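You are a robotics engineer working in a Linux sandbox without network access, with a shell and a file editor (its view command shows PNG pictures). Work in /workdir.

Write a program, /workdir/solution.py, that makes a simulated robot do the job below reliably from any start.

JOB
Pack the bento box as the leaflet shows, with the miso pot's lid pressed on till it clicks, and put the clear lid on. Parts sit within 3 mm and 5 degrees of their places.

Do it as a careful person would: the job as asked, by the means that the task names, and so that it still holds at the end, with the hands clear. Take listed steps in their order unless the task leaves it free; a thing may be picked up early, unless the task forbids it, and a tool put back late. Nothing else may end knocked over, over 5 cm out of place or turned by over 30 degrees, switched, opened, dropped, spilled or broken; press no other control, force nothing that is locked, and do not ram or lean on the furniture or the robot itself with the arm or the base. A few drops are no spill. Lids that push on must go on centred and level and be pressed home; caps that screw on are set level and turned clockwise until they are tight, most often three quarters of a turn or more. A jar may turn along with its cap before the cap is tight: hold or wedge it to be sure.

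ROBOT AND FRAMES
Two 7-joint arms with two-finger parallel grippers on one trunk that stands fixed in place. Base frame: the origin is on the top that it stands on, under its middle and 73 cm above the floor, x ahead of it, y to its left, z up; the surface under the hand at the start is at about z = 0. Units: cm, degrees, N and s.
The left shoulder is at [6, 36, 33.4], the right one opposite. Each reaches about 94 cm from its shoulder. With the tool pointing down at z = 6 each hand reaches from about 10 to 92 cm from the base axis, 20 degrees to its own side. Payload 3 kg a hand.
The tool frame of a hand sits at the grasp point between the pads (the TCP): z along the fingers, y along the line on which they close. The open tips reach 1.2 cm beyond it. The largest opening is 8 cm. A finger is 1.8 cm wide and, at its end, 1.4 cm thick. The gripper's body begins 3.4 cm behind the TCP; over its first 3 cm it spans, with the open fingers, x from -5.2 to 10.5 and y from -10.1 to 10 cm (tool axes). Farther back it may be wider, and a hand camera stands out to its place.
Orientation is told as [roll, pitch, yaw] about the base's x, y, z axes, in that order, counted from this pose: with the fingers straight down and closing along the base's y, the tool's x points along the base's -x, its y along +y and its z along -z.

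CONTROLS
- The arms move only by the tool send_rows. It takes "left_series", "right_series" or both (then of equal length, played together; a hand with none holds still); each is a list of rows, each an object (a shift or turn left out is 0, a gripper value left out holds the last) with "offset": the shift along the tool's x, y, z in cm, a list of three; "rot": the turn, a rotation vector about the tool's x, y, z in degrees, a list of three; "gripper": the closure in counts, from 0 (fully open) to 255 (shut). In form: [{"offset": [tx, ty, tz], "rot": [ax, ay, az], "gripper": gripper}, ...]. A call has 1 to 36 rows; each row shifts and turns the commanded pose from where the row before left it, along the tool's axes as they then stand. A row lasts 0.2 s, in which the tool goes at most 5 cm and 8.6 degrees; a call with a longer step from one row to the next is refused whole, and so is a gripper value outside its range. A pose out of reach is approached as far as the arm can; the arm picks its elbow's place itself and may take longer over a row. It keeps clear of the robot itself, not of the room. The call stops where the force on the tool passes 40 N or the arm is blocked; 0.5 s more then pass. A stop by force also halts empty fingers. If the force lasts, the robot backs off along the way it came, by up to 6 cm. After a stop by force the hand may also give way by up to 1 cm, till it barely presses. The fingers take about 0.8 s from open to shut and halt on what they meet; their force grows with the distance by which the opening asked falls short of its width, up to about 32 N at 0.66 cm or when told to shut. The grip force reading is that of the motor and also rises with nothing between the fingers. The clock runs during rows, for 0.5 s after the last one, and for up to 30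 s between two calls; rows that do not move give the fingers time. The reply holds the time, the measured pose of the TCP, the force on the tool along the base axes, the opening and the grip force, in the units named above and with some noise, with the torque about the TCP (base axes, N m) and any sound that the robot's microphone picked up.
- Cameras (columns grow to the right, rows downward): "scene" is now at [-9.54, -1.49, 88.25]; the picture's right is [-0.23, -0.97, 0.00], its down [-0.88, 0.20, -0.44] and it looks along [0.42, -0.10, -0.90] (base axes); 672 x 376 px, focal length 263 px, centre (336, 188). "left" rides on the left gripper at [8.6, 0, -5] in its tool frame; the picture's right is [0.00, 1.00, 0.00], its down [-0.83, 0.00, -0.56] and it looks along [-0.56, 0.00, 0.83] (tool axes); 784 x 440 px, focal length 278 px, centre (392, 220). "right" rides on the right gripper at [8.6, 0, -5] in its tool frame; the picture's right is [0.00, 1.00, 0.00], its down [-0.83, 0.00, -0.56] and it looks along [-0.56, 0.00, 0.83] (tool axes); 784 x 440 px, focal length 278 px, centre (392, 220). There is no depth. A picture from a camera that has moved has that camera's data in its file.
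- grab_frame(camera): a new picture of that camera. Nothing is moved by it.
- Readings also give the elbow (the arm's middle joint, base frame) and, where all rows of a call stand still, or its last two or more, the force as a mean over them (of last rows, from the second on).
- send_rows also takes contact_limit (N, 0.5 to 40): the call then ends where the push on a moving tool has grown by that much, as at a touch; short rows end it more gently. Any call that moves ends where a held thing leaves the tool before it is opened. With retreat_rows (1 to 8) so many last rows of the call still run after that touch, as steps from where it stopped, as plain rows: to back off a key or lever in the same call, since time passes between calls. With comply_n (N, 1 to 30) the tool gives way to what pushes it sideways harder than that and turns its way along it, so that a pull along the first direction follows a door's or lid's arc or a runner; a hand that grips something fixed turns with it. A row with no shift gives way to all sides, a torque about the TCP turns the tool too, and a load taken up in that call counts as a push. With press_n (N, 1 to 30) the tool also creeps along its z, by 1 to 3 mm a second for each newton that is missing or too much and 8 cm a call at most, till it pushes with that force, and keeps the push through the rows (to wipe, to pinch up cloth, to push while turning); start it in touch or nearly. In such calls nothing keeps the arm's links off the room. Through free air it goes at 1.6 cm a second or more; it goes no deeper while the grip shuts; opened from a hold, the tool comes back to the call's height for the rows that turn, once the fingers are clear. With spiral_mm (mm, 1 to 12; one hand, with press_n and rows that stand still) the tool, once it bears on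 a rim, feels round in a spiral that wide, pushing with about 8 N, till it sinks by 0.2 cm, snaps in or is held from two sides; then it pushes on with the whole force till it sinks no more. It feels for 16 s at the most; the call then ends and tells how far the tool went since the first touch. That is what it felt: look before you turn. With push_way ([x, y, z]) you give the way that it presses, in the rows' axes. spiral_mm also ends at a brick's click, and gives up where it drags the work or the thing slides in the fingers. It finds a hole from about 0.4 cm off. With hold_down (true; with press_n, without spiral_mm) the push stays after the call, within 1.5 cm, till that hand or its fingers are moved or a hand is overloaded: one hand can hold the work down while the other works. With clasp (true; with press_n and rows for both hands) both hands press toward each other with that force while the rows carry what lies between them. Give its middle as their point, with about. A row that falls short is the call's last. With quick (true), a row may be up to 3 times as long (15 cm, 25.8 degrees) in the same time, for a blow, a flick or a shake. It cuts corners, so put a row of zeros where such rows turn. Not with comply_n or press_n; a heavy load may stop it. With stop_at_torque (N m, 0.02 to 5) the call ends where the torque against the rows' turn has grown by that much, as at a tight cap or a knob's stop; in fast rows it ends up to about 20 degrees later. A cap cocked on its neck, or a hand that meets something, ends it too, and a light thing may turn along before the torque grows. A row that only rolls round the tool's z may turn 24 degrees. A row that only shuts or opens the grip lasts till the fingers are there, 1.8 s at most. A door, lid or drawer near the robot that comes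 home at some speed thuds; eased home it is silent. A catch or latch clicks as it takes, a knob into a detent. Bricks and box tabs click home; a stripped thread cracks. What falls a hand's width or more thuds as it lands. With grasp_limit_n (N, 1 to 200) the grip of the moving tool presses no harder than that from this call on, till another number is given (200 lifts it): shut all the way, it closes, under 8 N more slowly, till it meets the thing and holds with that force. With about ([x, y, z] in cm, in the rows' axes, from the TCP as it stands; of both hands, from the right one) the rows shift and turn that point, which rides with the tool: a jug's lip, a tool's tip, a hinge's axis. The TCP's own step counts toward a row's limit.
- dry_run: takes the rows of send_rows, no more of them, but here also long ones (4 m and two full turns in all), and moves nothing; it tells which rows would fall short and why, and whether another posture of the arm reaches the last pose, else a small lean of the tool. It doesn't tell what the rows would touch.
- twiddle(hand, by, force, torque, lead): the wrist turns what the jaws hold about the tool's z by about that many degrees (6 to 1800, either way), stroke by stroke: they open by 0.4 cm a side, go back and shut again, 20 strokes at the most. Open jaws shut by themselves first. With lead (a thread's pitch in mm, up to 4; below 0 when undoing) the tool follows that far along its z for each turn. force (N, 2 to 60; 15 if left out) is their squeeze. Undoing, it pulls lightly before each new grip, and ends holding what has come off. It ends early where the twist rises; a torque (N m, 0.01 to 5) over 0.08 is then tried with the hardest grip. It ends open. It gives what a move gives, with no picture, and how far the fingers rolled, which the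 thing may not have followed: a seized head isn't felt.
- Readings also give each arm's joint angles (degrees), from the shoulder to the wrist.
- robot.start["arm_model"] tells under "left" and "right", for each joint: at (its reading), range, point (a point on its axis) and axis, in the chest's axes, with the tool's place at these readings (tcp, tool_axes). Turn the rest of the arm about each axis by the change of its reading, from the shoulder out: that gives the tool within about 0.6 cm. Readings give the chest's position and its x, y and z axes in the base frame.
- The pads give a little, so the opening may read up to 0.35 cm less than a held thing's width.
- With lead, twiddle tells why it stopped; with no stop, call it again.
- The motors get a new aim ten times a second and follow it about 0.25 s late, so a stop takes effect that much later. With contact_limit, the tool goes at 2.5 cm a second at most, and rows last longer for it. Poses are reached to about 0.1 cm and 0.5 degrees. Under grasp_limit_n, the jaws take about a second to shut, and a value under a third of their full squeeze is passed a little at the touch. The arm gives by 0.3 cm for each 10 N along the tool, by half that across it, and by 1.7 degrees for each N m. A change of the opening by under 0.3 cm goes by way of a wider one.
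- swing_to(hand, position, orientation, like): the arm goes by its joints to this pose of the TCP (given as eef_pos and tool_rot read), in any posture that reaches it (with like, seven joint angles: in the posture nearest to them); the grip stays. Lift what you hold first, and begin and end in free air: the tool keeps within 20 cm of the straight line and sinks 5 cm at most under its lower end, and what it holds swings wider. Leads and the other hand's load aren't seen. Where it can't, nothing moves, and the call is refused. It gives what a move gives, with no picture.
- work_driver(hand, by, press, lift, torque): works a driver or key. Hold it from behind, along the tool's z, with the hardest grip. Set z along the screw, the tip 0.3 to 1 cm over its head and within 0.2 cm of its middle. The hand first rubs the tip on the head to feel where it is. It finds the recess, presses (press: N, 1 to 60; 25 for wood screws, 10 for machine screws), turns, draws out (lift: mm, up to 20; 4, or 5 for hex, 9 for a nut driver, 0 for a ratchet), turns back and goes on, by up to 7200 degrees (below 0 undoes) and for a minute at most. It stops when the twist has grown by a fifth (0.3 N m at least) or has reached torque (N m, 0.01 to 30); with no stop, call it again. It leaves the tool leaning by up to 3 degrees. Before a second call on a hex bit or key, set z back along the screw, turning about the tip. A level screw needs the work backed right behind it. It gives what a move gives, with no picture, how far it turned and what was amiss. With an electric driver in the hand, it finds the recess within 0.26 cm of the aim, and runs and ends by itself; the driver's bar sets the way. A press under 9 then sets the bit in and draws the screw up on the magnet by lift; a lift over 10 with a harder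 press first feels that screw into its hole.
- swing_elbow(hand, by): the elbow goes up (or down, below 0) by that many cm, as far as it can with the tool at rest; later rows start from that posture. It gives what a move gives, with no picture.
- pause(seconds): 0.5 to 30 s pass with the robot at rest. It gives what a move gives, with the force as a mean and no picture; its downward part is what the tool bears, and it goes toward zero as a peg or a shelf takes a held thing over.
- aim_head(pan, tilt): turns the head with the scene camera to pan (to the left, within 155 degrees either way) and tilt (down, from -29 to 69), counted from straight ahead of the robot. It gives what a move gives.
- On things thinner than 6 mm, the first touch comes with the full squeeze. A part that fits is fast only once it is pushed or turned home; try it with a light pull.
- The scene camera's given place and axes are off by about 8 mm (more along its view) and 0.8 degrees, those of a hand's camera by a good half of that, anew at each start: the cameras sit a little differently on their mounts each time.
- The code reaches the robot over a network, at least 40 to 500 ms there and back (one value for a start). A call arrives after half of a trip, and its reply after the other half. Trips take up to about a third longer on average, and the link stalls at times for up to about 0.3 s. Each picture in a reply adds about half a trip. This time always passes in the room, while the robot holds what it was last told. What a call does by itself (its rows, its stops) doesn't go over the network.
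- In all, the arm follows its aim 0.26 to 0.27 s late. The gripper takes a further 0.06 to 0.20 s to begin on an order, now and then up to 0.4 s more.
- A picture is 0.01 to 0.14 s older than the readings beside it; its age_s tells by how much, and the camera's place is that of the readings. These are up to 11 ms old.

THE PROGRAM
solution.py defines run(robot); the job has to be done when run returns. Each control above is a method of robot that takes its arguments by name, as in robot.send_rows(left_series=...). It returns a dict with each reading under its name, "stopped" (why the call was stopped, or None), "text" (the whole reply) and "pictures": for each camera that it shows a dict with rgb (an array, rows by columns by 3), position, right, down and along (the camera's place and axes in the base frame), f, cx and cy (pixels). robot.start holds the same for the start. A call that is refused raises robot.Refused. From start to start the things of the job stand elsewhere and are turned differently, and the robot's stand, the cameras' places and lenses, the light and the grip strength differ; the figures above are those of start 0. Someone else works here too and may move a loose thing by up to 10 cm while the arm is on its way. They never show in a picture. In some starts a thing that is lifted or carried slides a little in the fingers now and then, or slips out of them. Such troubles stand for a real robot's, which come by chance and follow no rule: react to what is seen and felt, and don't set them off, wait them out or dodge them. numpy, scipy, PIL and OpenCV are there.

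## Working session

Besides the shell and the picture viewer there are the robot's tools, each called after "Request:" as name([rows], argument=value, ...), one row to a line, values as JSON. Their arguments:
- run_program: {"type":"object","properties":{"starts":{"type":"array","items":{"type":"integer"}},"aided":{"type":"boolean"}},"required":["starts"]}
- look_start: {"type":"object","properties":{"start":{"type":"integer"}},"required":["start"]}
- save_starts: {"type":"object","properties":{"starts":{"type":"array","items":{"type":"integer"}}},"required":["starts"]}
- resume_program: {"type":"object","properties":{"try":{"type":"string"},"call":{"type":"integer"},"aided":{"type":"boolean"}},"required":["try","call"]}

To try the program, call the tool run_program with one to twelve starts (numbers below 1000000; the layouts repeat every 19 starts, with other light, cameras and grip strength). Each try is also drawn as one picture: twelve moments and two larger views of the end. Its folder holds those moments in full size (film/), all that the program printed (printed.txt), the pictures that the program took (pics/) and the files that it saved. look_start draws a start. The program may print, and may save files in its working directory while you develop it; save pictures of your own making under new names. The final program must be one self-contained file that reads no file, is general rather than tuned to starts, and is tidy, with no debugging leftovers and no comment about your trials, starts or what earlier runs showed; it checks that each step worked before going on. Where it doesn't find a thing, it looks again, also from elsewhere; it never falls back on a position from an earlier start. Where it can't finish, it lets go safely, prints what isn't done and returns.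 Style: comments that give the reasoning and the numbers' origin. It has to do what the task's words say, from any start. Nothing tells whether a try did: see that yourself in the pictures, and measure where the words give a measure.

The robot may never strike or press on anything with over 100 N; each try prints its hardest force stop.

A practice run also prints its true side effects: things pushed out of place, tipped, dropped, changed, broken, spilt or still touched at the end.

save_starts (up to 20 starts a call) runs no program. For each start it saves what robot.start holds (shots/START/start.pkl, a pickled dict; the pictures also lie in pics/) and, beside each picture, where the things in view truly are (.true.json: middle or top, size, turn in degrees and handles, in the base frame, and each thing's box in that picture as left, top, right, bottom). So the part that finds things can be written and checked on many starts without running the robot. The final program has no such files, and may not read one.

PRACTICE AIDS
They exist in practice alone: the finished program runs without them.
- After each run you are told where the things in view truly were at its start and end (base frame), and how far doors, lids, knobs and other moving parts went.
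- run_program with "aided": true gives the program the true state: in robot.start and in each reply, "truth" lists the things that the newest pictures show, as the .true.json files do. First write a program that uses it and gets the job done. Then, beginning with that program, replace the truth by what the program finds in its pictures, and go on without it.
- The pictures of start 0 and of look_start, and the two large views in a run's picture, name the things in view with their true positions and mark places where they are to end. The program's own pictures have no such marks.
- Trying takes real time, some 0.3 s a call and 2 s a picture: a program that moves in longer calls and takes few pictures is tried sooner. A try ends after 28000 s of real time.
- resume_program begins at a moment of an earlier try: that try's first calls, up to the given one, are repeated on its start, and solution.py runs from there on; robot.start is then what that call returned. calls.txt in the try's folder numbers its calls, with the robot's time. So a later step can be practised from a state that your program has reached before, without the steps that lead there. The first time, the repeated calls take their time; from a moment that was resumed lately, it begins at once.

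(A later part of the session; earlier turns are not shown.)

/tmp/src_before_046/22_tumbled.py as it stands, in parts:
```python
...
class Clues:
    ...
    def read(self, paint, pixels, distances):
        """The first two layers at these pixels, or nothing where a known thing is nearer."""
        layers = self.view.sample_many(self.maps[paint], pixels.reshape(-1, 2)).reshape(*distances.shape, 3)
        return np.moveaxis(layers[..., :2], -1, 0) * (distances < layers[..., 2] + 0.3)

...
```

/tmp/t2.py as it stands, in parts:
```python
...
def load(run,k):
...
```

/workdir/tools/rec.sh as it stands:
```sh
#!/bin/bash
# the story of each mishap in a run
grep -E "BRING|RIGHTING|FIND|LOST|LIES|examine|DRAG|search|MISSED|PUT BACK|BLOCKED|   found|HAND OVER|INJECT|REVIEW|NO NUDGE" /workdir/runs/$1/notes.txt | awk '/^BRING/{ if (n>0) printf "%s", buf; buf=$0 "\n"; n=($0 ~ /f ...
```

```bash
cd /workdir; for d in runs/049*; do echo -n "$(basename $d): inj $(grep -c INJECT $d/notes.txt) lost $(grep -c LOST $d/notes.txt); "; done; echo; tools/rec.sh 049_start125 150 | tail -42 | head -30
```

```text
049_start122: inj 4 lost 4; 049_start123: inj 5 lost 5; 049_start124: inj 4 lost 4; 049_start125: inj 3 lost 4; 049_start126: inj 4 lost 4; 049_start127: inj 4 lost 4; 049_start128: inj 2 lost 2; 049_start129: inj 2 lost 2; 049_start130: inj 4 lost 4; 049_start131: inj 4 lost 4; 049_start132: inj 4 lost 5; 049_start133: inj 4 lost 4; 
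 examine pot lid 0.95 [ 34.41 -12.43 2.13] [ 83.82 -20.98 88.74] tilt 89
 LIES [ 33.87 -12.37 2.12 83.82 -20.98 88.74] tilt 89
 FIND pot lid
 examine pot lid 0.93 [ 34.41 -12.47 2.07] [81.93 44.06 85.57] tilt 87
 LIES [ 33.86 -12.42 2.04 81.93 44.06 85.57] tilt 87
 FIND pot lid
 examine pot lid 0.94 [ 34.41 -12.46 2.13] [-86.48 75.37 -80.18] tilt 88
 LIES [ 33.86 -12.4 2.11 -86.48 75.37 -80.18] tilt 88
 FIND pot lid
 examine pot lid 0.94 [ 34.39 -12.43 2.09] [38.61 86.71 42.87] tilt 88
 LIES [ 33.85 -12.39 2.07 38.61 86.71 42.87] tilt 88
 FIND pot lid
 examine pot lid 0.93 [ 34.43 -12.46 2.06] [ 89.39 -52.61 84.22] tilt 86
 LIES [ 33.88 -12.41 2.03 89.39 -52.61 84.22] tilt 86
 FIND pot lid
 examine pot lid 0.94 [ 34.41 -12.47 2.08] [-91.03 52.79 -85.21] tilt 87
 LIES [ 33.87 -12.42 2.05 -91.03 52.79 -85.21] tilt 87
 FIND pot lid
 examine pot lid 0.94 [ 34.41 -12.45 2.07] [ 85.78 -31.22 86.08] tilt 87
 LIES [ 33.86 -12.39 2.04 85.78 -31.22 86.08] tilt 87
 FIND pot lid
 examine pot lid 0.91 [ 34.43 -12.5 2.06] [-91.77 31.31 -86.57] tilt 87
 LIES [ 33.88 -12.47 2.03 -91.77 31.31 -86.57] tilt 87
 FIND pot lid
 examine pot lid 0.95 [ 34.39 -12.47 2.07] [-95.28 -14.32 -87.03] tilt 87
 LIES [ 33.84 -12.42 2.04 -95.28 -14.32 -87.03] tilt 87
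 FIND pot lid
 examine pot lid 0.95 [ 34.43 -12.46 2.1 ] [-92.94 -4.78 -86.44] tilt 86
 LIES [ 33.88 -12.44 2.06 -92.94 -4.78 -86.44] tilt 86
 FIND pot lid
```

```bash
cd /workdir; tools/rec.sh 049_start126 170 | sed -n '/BRING miso/,$p' | head -60
```

```text
BRING miso pot [ 44.14 -9.85 0. -90. ] left [ 44.14 -9.85 2.2 -120. 0. 0. ] 4.20 put [ 26.35 -14.76 2.7 -85.09 0. 0. ]
 INJECT miso pot [ 35.34 -12.28 9.51 -102.8 14. -9.8 ]
 LOST [ 30.2 -13.86 9.82 -92.8 15.9 -10.5 ] 3.71
 FIND miso pot
 examine miso pot 0.68 [ 32.75 -10.3 1.58] [ 64.34 -3.25 168.13] tilt 168 true [32.6, -10.3, 1.9] yaw -51 tilt 90
 examine miso pot 0.75 [ 32.51 -10.37 1.94] [-58. 9.67 -96.36] tilt 96 true [32.6, -10.3, 1.9] yaw -51 tilt 90
 LIES [ 31.42 -11.08 2.08 -58. 9.67 -96.36] tilt 96
 FIND miso pot
 examine miso pot 0.78 [ 32.55 -10.33 1.91] [145.18 79.57 106.36] tilt 93 true [32.6, -10.3, 1.9] yaw -51 tilt 90
 LIES [ 31.54 -11.15 1.98 145.18 79.57 106.36] tilt 93
 FIND miso pot
 examine miso pot 0.79 [ 32.57 -10.34 1.97] [130.76 12.77 95.1 ] tilt 95 true [32.6, -10.3, 1.9] yaw -51 tilt 90
 LIES [ 31.58 -11.16 2.08 130.76 12.77 95.1 ] tilt 95
 FIND miso pot
 examine miso pot 0.78 [ 32.59 -10.33 1.91] [-43.47 -53.66 -96.22] tilt 94 true [32.6, -10.3, 1.9] yaw -51 tilt 90
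 LIES [ 31.62 -11.19 1.99 -43.47 -53.66 -96.22] tilt 94
 FIND miso pot
 examine miso pot 0.77 [ 32.55 -10.34 1.91] [126.83 7.31 93.16] tilt 93 true [32.6, -10.3, 1.9] yaw -51 tilt 90
 LIES [ 31.51 -11.11 1.98 126.83 7.31 93.16] tilt 93
 FIND miso pot
 examine miso pot 0.76 [ 32.55 -10.37 1.89] [139.96 53.16 98.86] tilt 95 true [32.6, -10.3, 1.9] yaw -51 tilt 90
 LIES [ 31.6 -11.25 2.01 139.96 53.16 98.86] tilt 95
 FIND miso pot
 examine miso pot 0.77 [ 32.56 -10.32 1.93] [126.3 -31.21 93.8 ] tilt 93 true [32.6, -10.3, 1.9] yaw -51 tilt 90
 LIES [ 31.54 -11.12 2.01 126.3 -31.21 93.8 ] tilt 93
 FIND miso pot
 examine miso pot 0.71 [ 32.59 -10.36 1.94] [127.34 5.79 94.37] tilt 94 true [32.6, -10.3, 1.9] yaw -51 tilt 90
 LIES [ 31.55 -11.13 2.04 127.34 5.79 94.37] tilt 94
 FIND miso pot
 examine miso pot 0.77 [ 32.56 -10.37 1.97] [111.13 -72.8 108.33] tilt 95 true [32.6, -10.3, 1.9] yaw -51 tilt 90
 LIES [ 31.55 -11.18 2.09 111.13 -72.8 108.33] tilt 95
 FIND miso pot
 examine miso pot 0.78 [ 32.56 -10.34 1.94] [-46.83 -36.67 -96.76] tilt 95 true [32.6, -10.3, 1.9] yaw -51 tilt 90
 LIES [ 31.56 -11.16 2.07 -46.83 -36.67 -96.76] tilt 95
 FIND miso pot
 examine miso pot 0.76 [ 32.56 -10.37 1.94] [114.4 -68.56 104.17] tilt 95 true [32.6, -10.3, 1.9] yaw -51 tilt 90
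 LIES [ 31.53 -11.16 2.06 114.4 -68.56 104.17] tilt 95
 FIND miso pot
 examine miso pot 0.78 [ 32.54 -10.34 1.92] [-53. -33.58 -93.89] tilt 93 true [32.6, -10.3, 1.9] yaw -51 tilt 90
 LIES [ 31.47 -11.09 1.99 -53. -33.58 -93.89] tilt 93
 FIND miso pot
 examine miso pot 0.78 [ 32.56 -10.33 1.9 ] [125.91 -30.73 95.45] tilt 95 true [32.6, -10.3, 1.9] yaw -51 tilt 90
 LIES [ 31.54 -11.14 2.01 125.91 -30.73 95.45] tilt 95
 FIND miso pot
 examine miso pot 0.79 [ 32.53 -10.4 1.79] [138.74 57.44 -82.89] tilt 86 true [32.6, -10.3, 1.9] yaw -51 tilt 90
 LIES [ 33.48 -9.52 1.71 138.74 57.44 -82.89] tilt 86
 FIND miso pot
 examine miso pot 0.78 [ 32.53 -10.33 1.95] [-52.38 2.77 -96.57] tilt 97 true [32.6, -10.3, 1.9] yaw -51 tilt 90
 LIES [ 31.51 -11.13 2.1 -52.38 2.77 -96.57] tilt 97
 FIND miso pot
 examine miso pot 0.79 [ 32.56 -10.33 1.89] [-53.85 17.03 -94.17] tilt 94 true [32.6, -10.3, 1.9] yaw -51 tilt 90
 LIES [ 31.53 -11.12 1.98 -53.85 17.03 -94.17] tilt 94
 FIND miso pot
 examine miso pot 0.75 [ 32.57 -10.33 1.92] [134.88 50.23 96.89] tilt 94 true [32.6, -10.3, 1.9] yaw -51 tilt 90
 LIES [ 31.58 -11.15 2.02 134.88 50.23 96.89] tilt 94
 FIND miso pot
 examine miso pot 0.79 [ 32.55 -10.34 1.88] [125.07 -48. 93.77] tilt 93 true [32.6, -10.3, 1.9] yaw -51 tilt 90
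 LIES [ 31.53 -11.14 1.94 125.07 -48. 93.77] tilt 93
 FIND miso pot
 examine miso pot 0.78 [ 32.52 -10.35 1.94] [-60.5 69.9 -99.12] tilt 93 true [32.6, -10.3, 1.9] yaw -51 tilt 90
```

```bash
cd /workdir; cat > tools/last.py <<'EOF'
"""crops of the last look_round's first picture of some runs"""
import sys,glob,cv2,numpy as np
ims=[]
for r in sys.argv[1:]:
    k=-4
    if ':' in r: r,k=r.split(':');k=int(k)
    f=sorted(glob.glob('/workdir/runs/%s/pics/*_*.png'%r),key=lambda f:int(f.split('/')[-1].split('_')[0]));f=[x for x in f if '/000_' not in x]
    im=cv2.imread(f[k]);cv2.putText(im,'%s %d'%(r,k),(4,16),0,.55,(0,255,255),1);ims.append(im)
ims+=[0*ims[0]]*(len(ims)%2)
cv2.imwrite('/workdir/view/m.png',np.vstack([np.hstack(ims[i:i+2]) for i in range(0,len(ims),2)]))
EOF
python3 tools/last.py 049_start125 049_start126 049_start129 049_start130 049_start132 049_start132:-1; for r in 129 130 132; do echo == $r; tools/rec.sh 049_start$r 170 | grep -v "FIND\|examine\|LIES\|search" | tail -22; done
```

```text
== 129
BRING long divider [ 49.59 -38.56 1. -84.45] right [ 49.59 -38.56 4.3 95.55 0. 0. ] 1.80 put [31.42 -0.51 3.8 88.06 0. 0. ]
 INJECT long divider [ 39.91 -15.49 9.39 91.4 0. 0.2 ]
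 LOST [ 37. -10.92 9.48 90.3 0.1 0.1 ] 1.34
REVIEW
 DRAG long divider [ 40.34 -18.7 3.28] [ 40.34 -18.7 5.41 87.92 0. 0. ] [2.07 0.75]
BRING long divider [ 44.28 -17.09 3.27 114.37 -16.06 -89.66] right [ 39.88 -11.96 6.04 114.37 -16.06 0.34] 5.40 put [46. 2.4 20.6 0. 0. 45. ] rescue
 HAND OVER [ 0. -0.03 -0.09 -0.2 -0.2 0.1 ] 0.38 [-0.61 0.41 -0.13] [-0.04 0.02 -0.02 0. 0.4 -0.2 ]
BRING short divider [ 46.01 -38.92 1. -84.35] right [ 46.01 -38.92 4.3 95.65 0. 0. ] 1.80 put [ 31.48 -0.48 3.8 178.73 0. 0. ]
 INJECT short divider [ 43.91 -23.69 9.27 125.7 0.3 0. ]
 LOST [ 41.6 -18.35 9.26 137.1 0.5 0. ] 1.36
REVIEW
 DRAG short divider [ 45. -22.63 0.67] [ 45. -22.63 2.21 133.88 0. 0. ] [2.07 0.75]
BRING short divider [ 45.03 -23.01 0.06 -59.26 -0.03 -87.19] right [ 43.04 -16.05 1.19 120.74 0.03 -2.81] 5.40 put [ 32. 2.26 20.74 180. 0. -45. ] rescue
 MISSED [-0.08 -0.03 1.33 0.06 -0.13 0.11] 5.36
BRING short divider [ 45.05 -22.99 0.09 -59.23 0.13 -87.09] right [ 43.06 -16.03 1.25 120.77 -0.13 -2.91] 5.40 put [ 32. 2.26 20.74 180. 0. -45. ] rescue
 MISSED [-0.15 -0.01 1.26 0.33 -0.07 0.31] 5.36
RIGHTING pot lid right [ 37.64 -16.66 1.5 90. 0. 0. ] 4.50 put [18. 15. 1.5 88.92 -0. 0. ] end tilt 0
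== 130
RIGHTING orange side cup right [ 35.27 -11.42 3.4 64.22 0. 0. ] 5.20 put [41.91 12.04 2.9 64.46 -0. 0. ] end tilt 0
 DRAG green side cup [33.49 -4.93 2.65] [33.49 -4.93 6.34 94.61 0. 0. ] [ 1.1 -1.91]
 DRAG green side cup [35.3 -4.9 2.75] [35.3 -4.9 6.48 94.53 0. 0. ] [-0.38 -2.17]
 DRAG green side cup [35.25 -4.95 2.77] [35.25 -4.95 6.47 94.59 0. 0. ] [-0.38 -2.17]
 DRAG green side cup [35.46 -4.98 2.78] [35.46 -4.98 6.45 94.3 0. 0. ] [-0.38 -2.17]
 DRAG green side cup [35.25 -6.03 2.7 ] [35.25 -6.03 6.36 94.55 0. 0. ] [-0.38 -2.17]
 DRAG green side cup [36.55 -5.45 1.55] [36.55 -5.45 3.8 94.57 0. 0. ] [-1.1 -1.91]
 NO NUDGE [-0.03 -0.03 -0.96 0.03 0. -0.1 ]
 DRAG green side cup [36.62 -5.51 1.55] [36.62 -5.51 3.8 49.48 0. 0. ] [-1.1 -1.91]
 NO NUDGE [-0.01 -0. -0.92 0.02 0.1 0. ]
 DRAG green side cup [36.56 -5.5 1.55] [ 36.56 -5.5 3.8 139.55 0. 0. ] [-1.1 -1.91]
 NO NUDGE [ 0.1 -0.11 -0.88 -0.15 -0.1 0.4 ]
 DRAG green side cup [36.57 -5.49 1.55] [36.57 -5.49 3.8 4.54 0. 0. ] [-1.1 -1.91]
 NO NUDGE [-0.1 -0.02 -0.95 0.26 0. -0.5 ]
 DRAG green side cup [36.55 -5.51 1.55] [36.55 -5.51 3.8 94.53 0. 0. ] [-1.1 -1.91]
 NO NUDGE [ 0.16 -0.09 -0.88 0.17 0.4 0. ]
 DRAG green side cup [36.58 -5.49 1.55] [36.58 -5.49 3.8 49.52 0. 0. ] [-1.1 -1.91]
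 NO NUDGE [ 0.09 -0.02 -1.08 -0.02 -0.1 -0.2 ]
 DRAG green side cup [36.55 -5.5 1.55] [ 36.55 -5.5 3.8 139.59 0. 0. ] [-1.1 -1.91]
 NO NUDGE [ 0.07 0.07 -0.95 -0.09 0.3 0.2 ]
 DRAG green side cup [36.54 -5.5 1.55] [36.54 -5.5 3.8 4.56 0. 0. ] [-1.1 -1.91]
 NO NUDGE [ 0. -0.05 -0.95 0.04 0.1 0. ]
== 132
 INJECT omelette slice [23.28 13.68 10.05 84.5 18.6 -1.5 ]
 LOST [23.37 8.53 10.6 89.1 27.5 -2.3 ] 5.77
RIGHTING omelette slice right [23.35 9.17 2.41 95.13 -7.19 2.35] 6.40 put [31.45 15.69 3.03 93.87 55. 0. ] end tilt 25
REVIEW
BRING omelette slice [31.52 14.88 0.8 96.36] right [31.52 14.88 3.65 96.36 0. 0. ] 6.20 put [23.54 3.34 3.35 93.86 0. 0. ]
 LOST [31.47 14.97 8.93 96.4 0. 0.1 ] 3.00
REVIEW
BRING orange side cup [ 47.44 -3.33 0. -90. ] right [47.44 -3.33 2.75 30. 0. 0. ] 6.15 put [ 33.37 -12.92 3.25 94.24 0. 0. ]
 INJECT orange side cup [45. -4.88 8.51 40.4 -0.1 0. ]
 LOST [40.37 -8.15 8.61 61.9 -0.2 -0.2 ] 5.73
REVIEW
BRING green side cup [ 44.69 9.54 0. -90. ] right [44.69 9.54 2.75 90. 0. 0. ] 6.15 put [32.98 -7.54 3.25 94.31 0. 0. ]
 INJECT green side cup [38.88 0.98 8.63 92. 0.3 0. ]
 LOST [35.54 -3.9 8.59 93.7 0. 0.2 ] 5.69
REVIEW
BRING cherry tomato [ 18.06 30.44 0.8 -90. ] right fetch
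RIGHTING cherry tomato right [ 18.42 30.23 2.98 150. -31. 0. ] 4.30 put [ 40.64 17.61 2.18 109.53 -31. 0. ] end tilt 0
BRING sushi roll [ 21.61 17.52 0.8 -93.62] right [21.61 17.52 3. 86.38 0. 0. ] 4.50 put [24. -7.34 2.7 94.44 0. 0. ]
 INJECT sushi roll [ 24.74 -2.87 9.66 93.3 -19.1 -12. ]
 LOST [ 26.1 -3.98 9.81 94. -20.4 -12.5 ] 4.07
 DRAG sushi roll [26.36 -2.77 3.8 ] [26.36 -2.77 6.69 94.48 0. 0. ] [2.07 0.75]
 DRAG sushi roll [26.53 -2.94 3.85] [26.53 -2.94 6.72 94.46 0. 0. ] [2.07 0.75]
```

View /workdir/view/m.png

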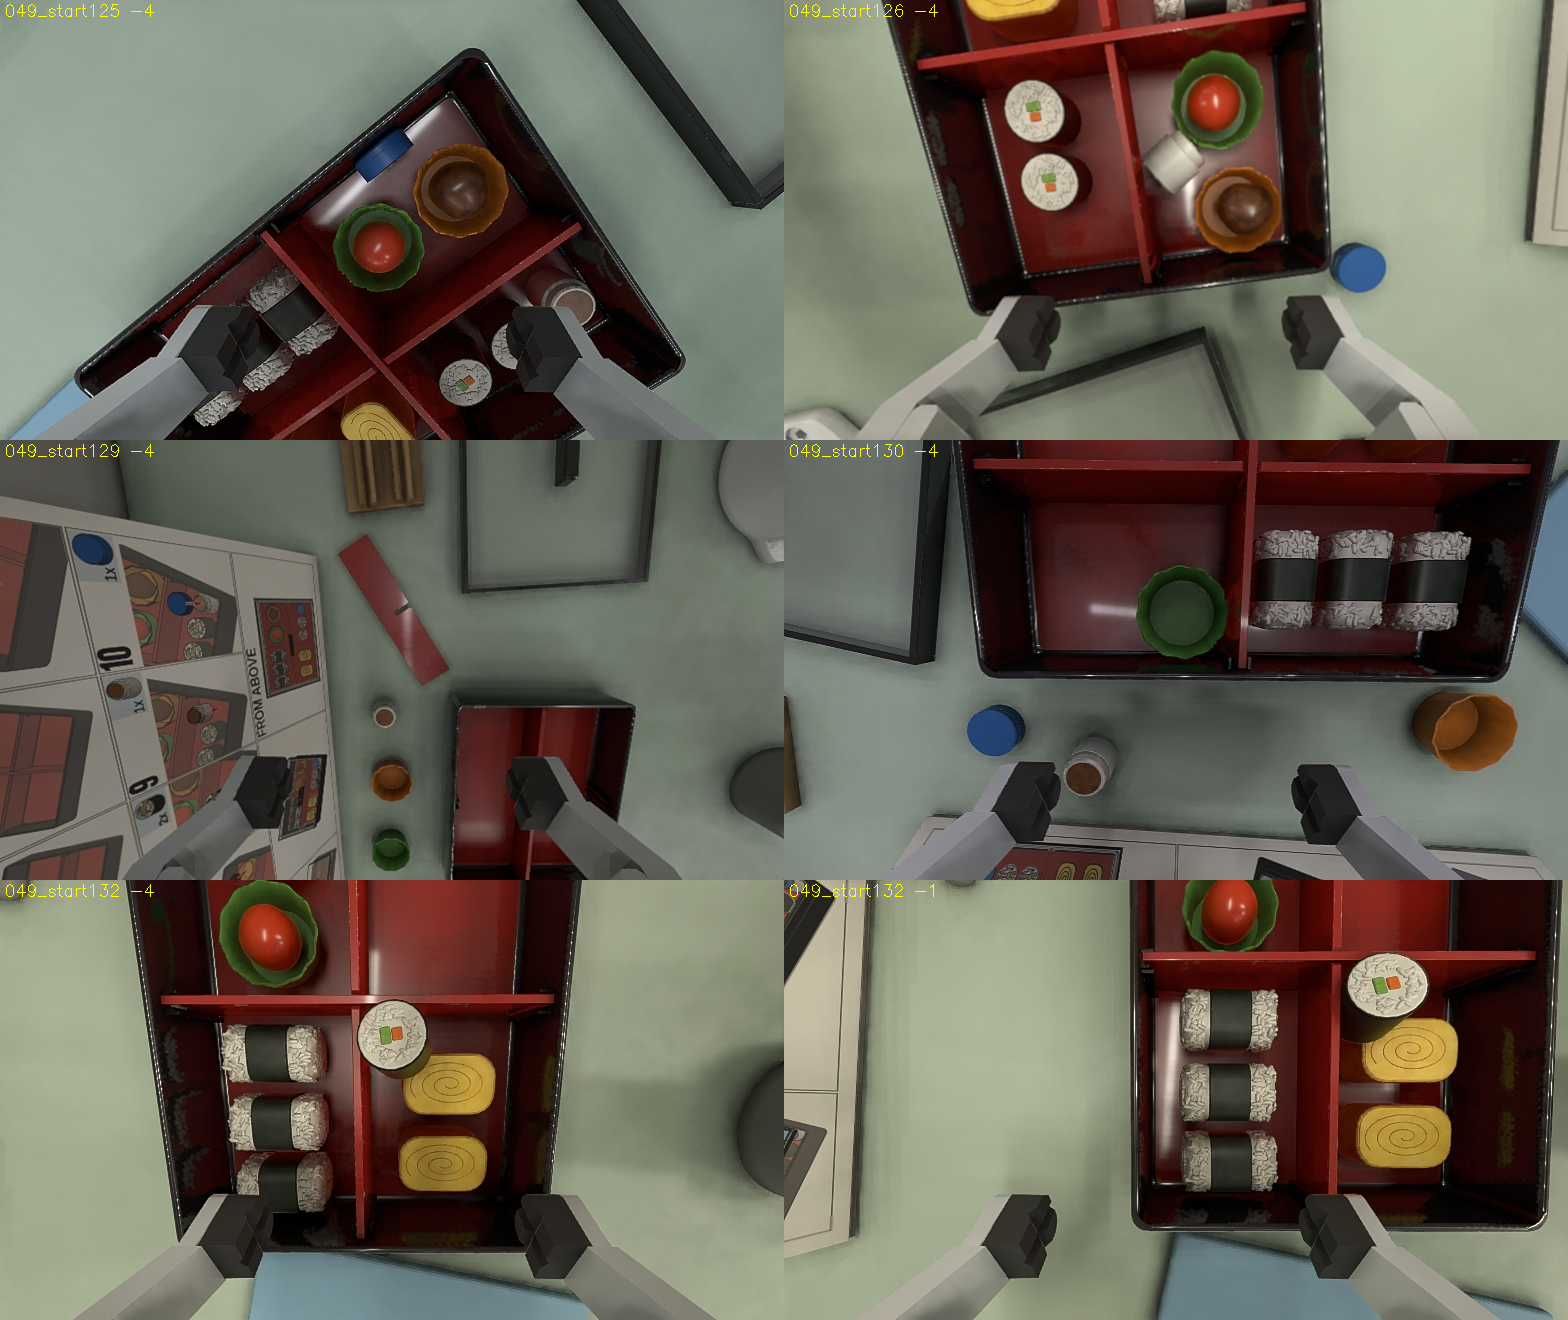

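```bash
cd /workdir; tools/rec.sh 049_start133 170 | sed -n 1,22p; grep "RESULT rice" runs/049_start133/notes.txt | tail -4; echo; grep -B6 -A3 "MISSED" runs/049_start129/notes.txt | tail -12 | cut -c1-200; grep -n "close_on" runs/049_start129/trace.txt | tail -8 | cut -c1-230; python3 - <<'EOF'
exec(open('/tmp/t2.py').read().split("if __name__")[0])
L=pickle.load(open('/workdir/runs/049_start129/log.pkl','rb'));k=[i for i,l in enumerate(L) if l['tag']=='missed'];print(k,[L[i]['call'] for i in k])
print([(n,p) for n,p in L[k[0]]['things'] if 'pot' in n or 'short' in n],L[k[0]]['box']);print([(t['name'],t['centre']) for t in L[k[0]-3]['truth'] if 'pot' in t['name']])
EOF
```

```text
BRING rice roll [ 30.71 12.33 0.8 -82.08] right [30.71 12.33 4.1 97.92 0. 0. ] 6.40 put [35.26 0.87 3.8 91. 0. 0. ]
 INJECT rice roll [34.82 2.04 9.53 91.6 0. 0. ]
 LOST [35.17 0.8 9.45 91.1 0.1 0. ] 5.95
 FIND rice roll
 examine rice roll 0.70 [34.93 0.05 2.08] [ 95.77 -30.14 -5.94] tilt 31 true [34.9, 0.1, 2.2] yaw -89 tilt 45
 LIES [ 34.94 0.1 0.5 -89.01] tilt 0
REVIEW
BRING omelette slice [ 22.6 11.4 0.8 -83.6] right [22.6 11.4 3.65 96.4 0. 0. ] 6.20 put [26.48 -0.51 3.35 91.1 0. 0. ]
 INJECT omelette slice [23.76 7.7 8.76 95.1 -0.4 0.2 ]
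 LOST [25.29 3.06 8.94 92.7 -0.4 -0.3 ] 5.78
 FIND omelette slice
 examine omelette slice 0.84 [23.74 7.65 1.84] [-84.48 12. -1.49] tilt 12 true [23.8, 7.5, 2.0] yaw -85 tilt 0
 examine omelette slice 0.87 [23.75 7.47 1.98] [93.16 -0.58 -2.98] tilt 3 true [23.8, 7.5, 2.0] yaw -85 tilt 0
 LIES [23.81 7.49 0.79 93.16 -0.58 -2.98] tilt 3
RIGHTING omelette slice right [23.74 7.47 2.28 93.16 -0.58 -2.98] 6.40 put [28.5 12. 2.3 90.99 0. 0. ] end tilt 0
 FIND omelette slice
 examine omelette slice 0.86 [28.64 12.09 1.92] [91.87 -2.68 -3.13] tilt 4 true [28.6, 12.1, 2.0] yaw -88 tilt 0
 LIES [28.61 12.09 0.8 91.97] tilt 0
REVIEW
BRING omelette slice [ 21.88 17.87 0.8 -83.46] right [21.88 17.87 3.65 96.54 0. 0. ] 6.20 put [26.56 -5.1 3.35 91.07 0. 0. ]
 INJECT omelette slice [25.98 -0.91 9.15 92.3 -0.1 0. ]
 LOST [26.74 -5.17 9.03 91.3 -0.1 0. ] 5.75
RESULT rice roll [-0.15 -0.03] 0.16 0.7 true [-0.05 -0.01  0.    0.03] tilt 0 top 3.5
RESULT rice roll [0.13 0.07] 0.15 2.5 true [-0.24  0.06 -0.5  -1.06] tilt 45 top 4.3
RESULT rice roll [-0.06  0.08] 0.10 0.4 true [-0.01  0.06  0.   -0.45] tilt 0 top 3.5
RESULT rice roll [-0.03 -0.06] 0.07 0.2 true [-0.04 -0.01  0.   -0.1 ] tilt 0 top 3.5

   box [0.01 0.   0.   0.03] 0.83 err [-0.07  0.01  0.   -0.1 ]
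--
   slot plainness 0.18 [1.   0.94 0.87 0.87]
   slot plainness 0.18 [0.99 0.96 0.87 0.83]
   examine short divider 0.77 [ 46.68 -22.02   0.18] [-59.23   0.13 -87.09] tilt 87 true [46.7, -22.0, 0.2] yaw -59 tilt 90
   LIES [ 45.05 -22.99   0.09 -59.23   0.13 -87.09] tilt 87
BRING short divider [ 45.05 -22.99   0.09 -59.23   0.13 -87.09] right [ 43.06 -16.03   1.25 120.77  -0.13  -2.91] 5.40 put [ 32.     2.26  20.74 180.     0.   -45.  ] rescue
   [pic 62 call 229 t 458 missed]
   MISSED [-0.15 -0.01  1.26  0.33 -0.07  0.31] 5.36
   FIND short divider
   [pic 63 call 233 t 464 locate_box]
   box [ 0.03 -0.03  0.    0.02] 0.71 err [-0.03 -0.03  0.   -0.08]
166:228 t458 send_ r take/close_on/feel_to n3 at [ 42.9 -16.    2.5 121.1  -0.2  -2.6] e [-0.15 -0.01  1.26  0.33 -0.07  0.31] o5.36 F [ 0.3  0.3 -0.2] J [ 26  21   2 151  -3   5 -91] stopped in row 2 (right hand): the force on th
167:230 t460 send_ r take/close_on/open_to n1 at [ 42.8 -16.    2.6 120.9  -0.3  -3. ] e [-0.1   0.02  0.04 -0.2  -0.1  -0.4 ] o5.36 F [-1.4  0.6  1.4] J [ 26  21   2 152  -3   4 -90] 
168:231 t462 send_ r take/close_on/rise n4 at [ 43.  -16.    8.5 120.9  -0.3  -3.1] e [ 0.12  0.03 -0.02 -0.2  -0.1  -0.5 ] o5.36 F [-0.7 -0.4 -0.3] J [ 23  10   5 154  -2  13 -92] 
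178:248 t500 send_ r take/close_on/feel_to n9 at [ 38.  -17.    2.9  89.8   0.1   0.2] e [ 0.02 -0.03  0.13 -0.3   0.1   0.3 ] o4.44 F [ 0.  -0.2  0.2] J [ 34  17  -2 158   7   5 -64] 
179:249 t501 send_ r take/close_on/trim n1 at [ 38.  -16.9   2.8  90.3   0.1  -0.3] e [ 0.01 -0.04  0.11  0.07  0.17 -0.07] o4.44 F [0.1 0.5 0.2] J [ 35  17  -3 158   6   4 -64] 
180:250 t503 send_ r take/close_on/feel_to n3 at [ 38.1 -16.8   1.6  89.8   0.1   0.1] e [ 0.05 -0.02  0.24 -0.13  0.27  0.03] o4.44 F [-0.3 -0.2 -0.2] J [ 34  20  -1 157   7   3 -64] stopped in row 3 (right hand): the force on th
181:251 t505 send_ r take/close_on/trim n1 at [ 38.  -16.8   1.6  89.9   0.1   0.2] e [-0.04  0.    0.09 -0.03  0.07  0.17] o4.45 F [-1.1  1.   0.3] J [ 34  20  -1 157   7   3 -64] stopped in row 1 (right hand): the force on the t
182:252 t506 send_ r take/close_on/shut n1 at [ 38.  -16.8   1.6  89.9   0.1   0.2] e [ 0.02  0.   -0.01  0.    0.    0.  ] o2.96 F [ 0.1  0.1 -0.2] J [ 34  20  -1 157   7   3 -64] 
[56, 62] [208, 229]
[('pot lid', array([ 37.64, -16.66,   0.  , -90.  ])), ('miso pot', array([ 47.95, -10.67,   0.  , -90.  ])), ('short divider', array([ 45.03, -23.01,   0.06, -59.26,  -0.03, -87.19]))] [ 31.52  -0.5    0.   -91.12]
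[('miso pot', [48.0, -10.7, 1.3])]
```

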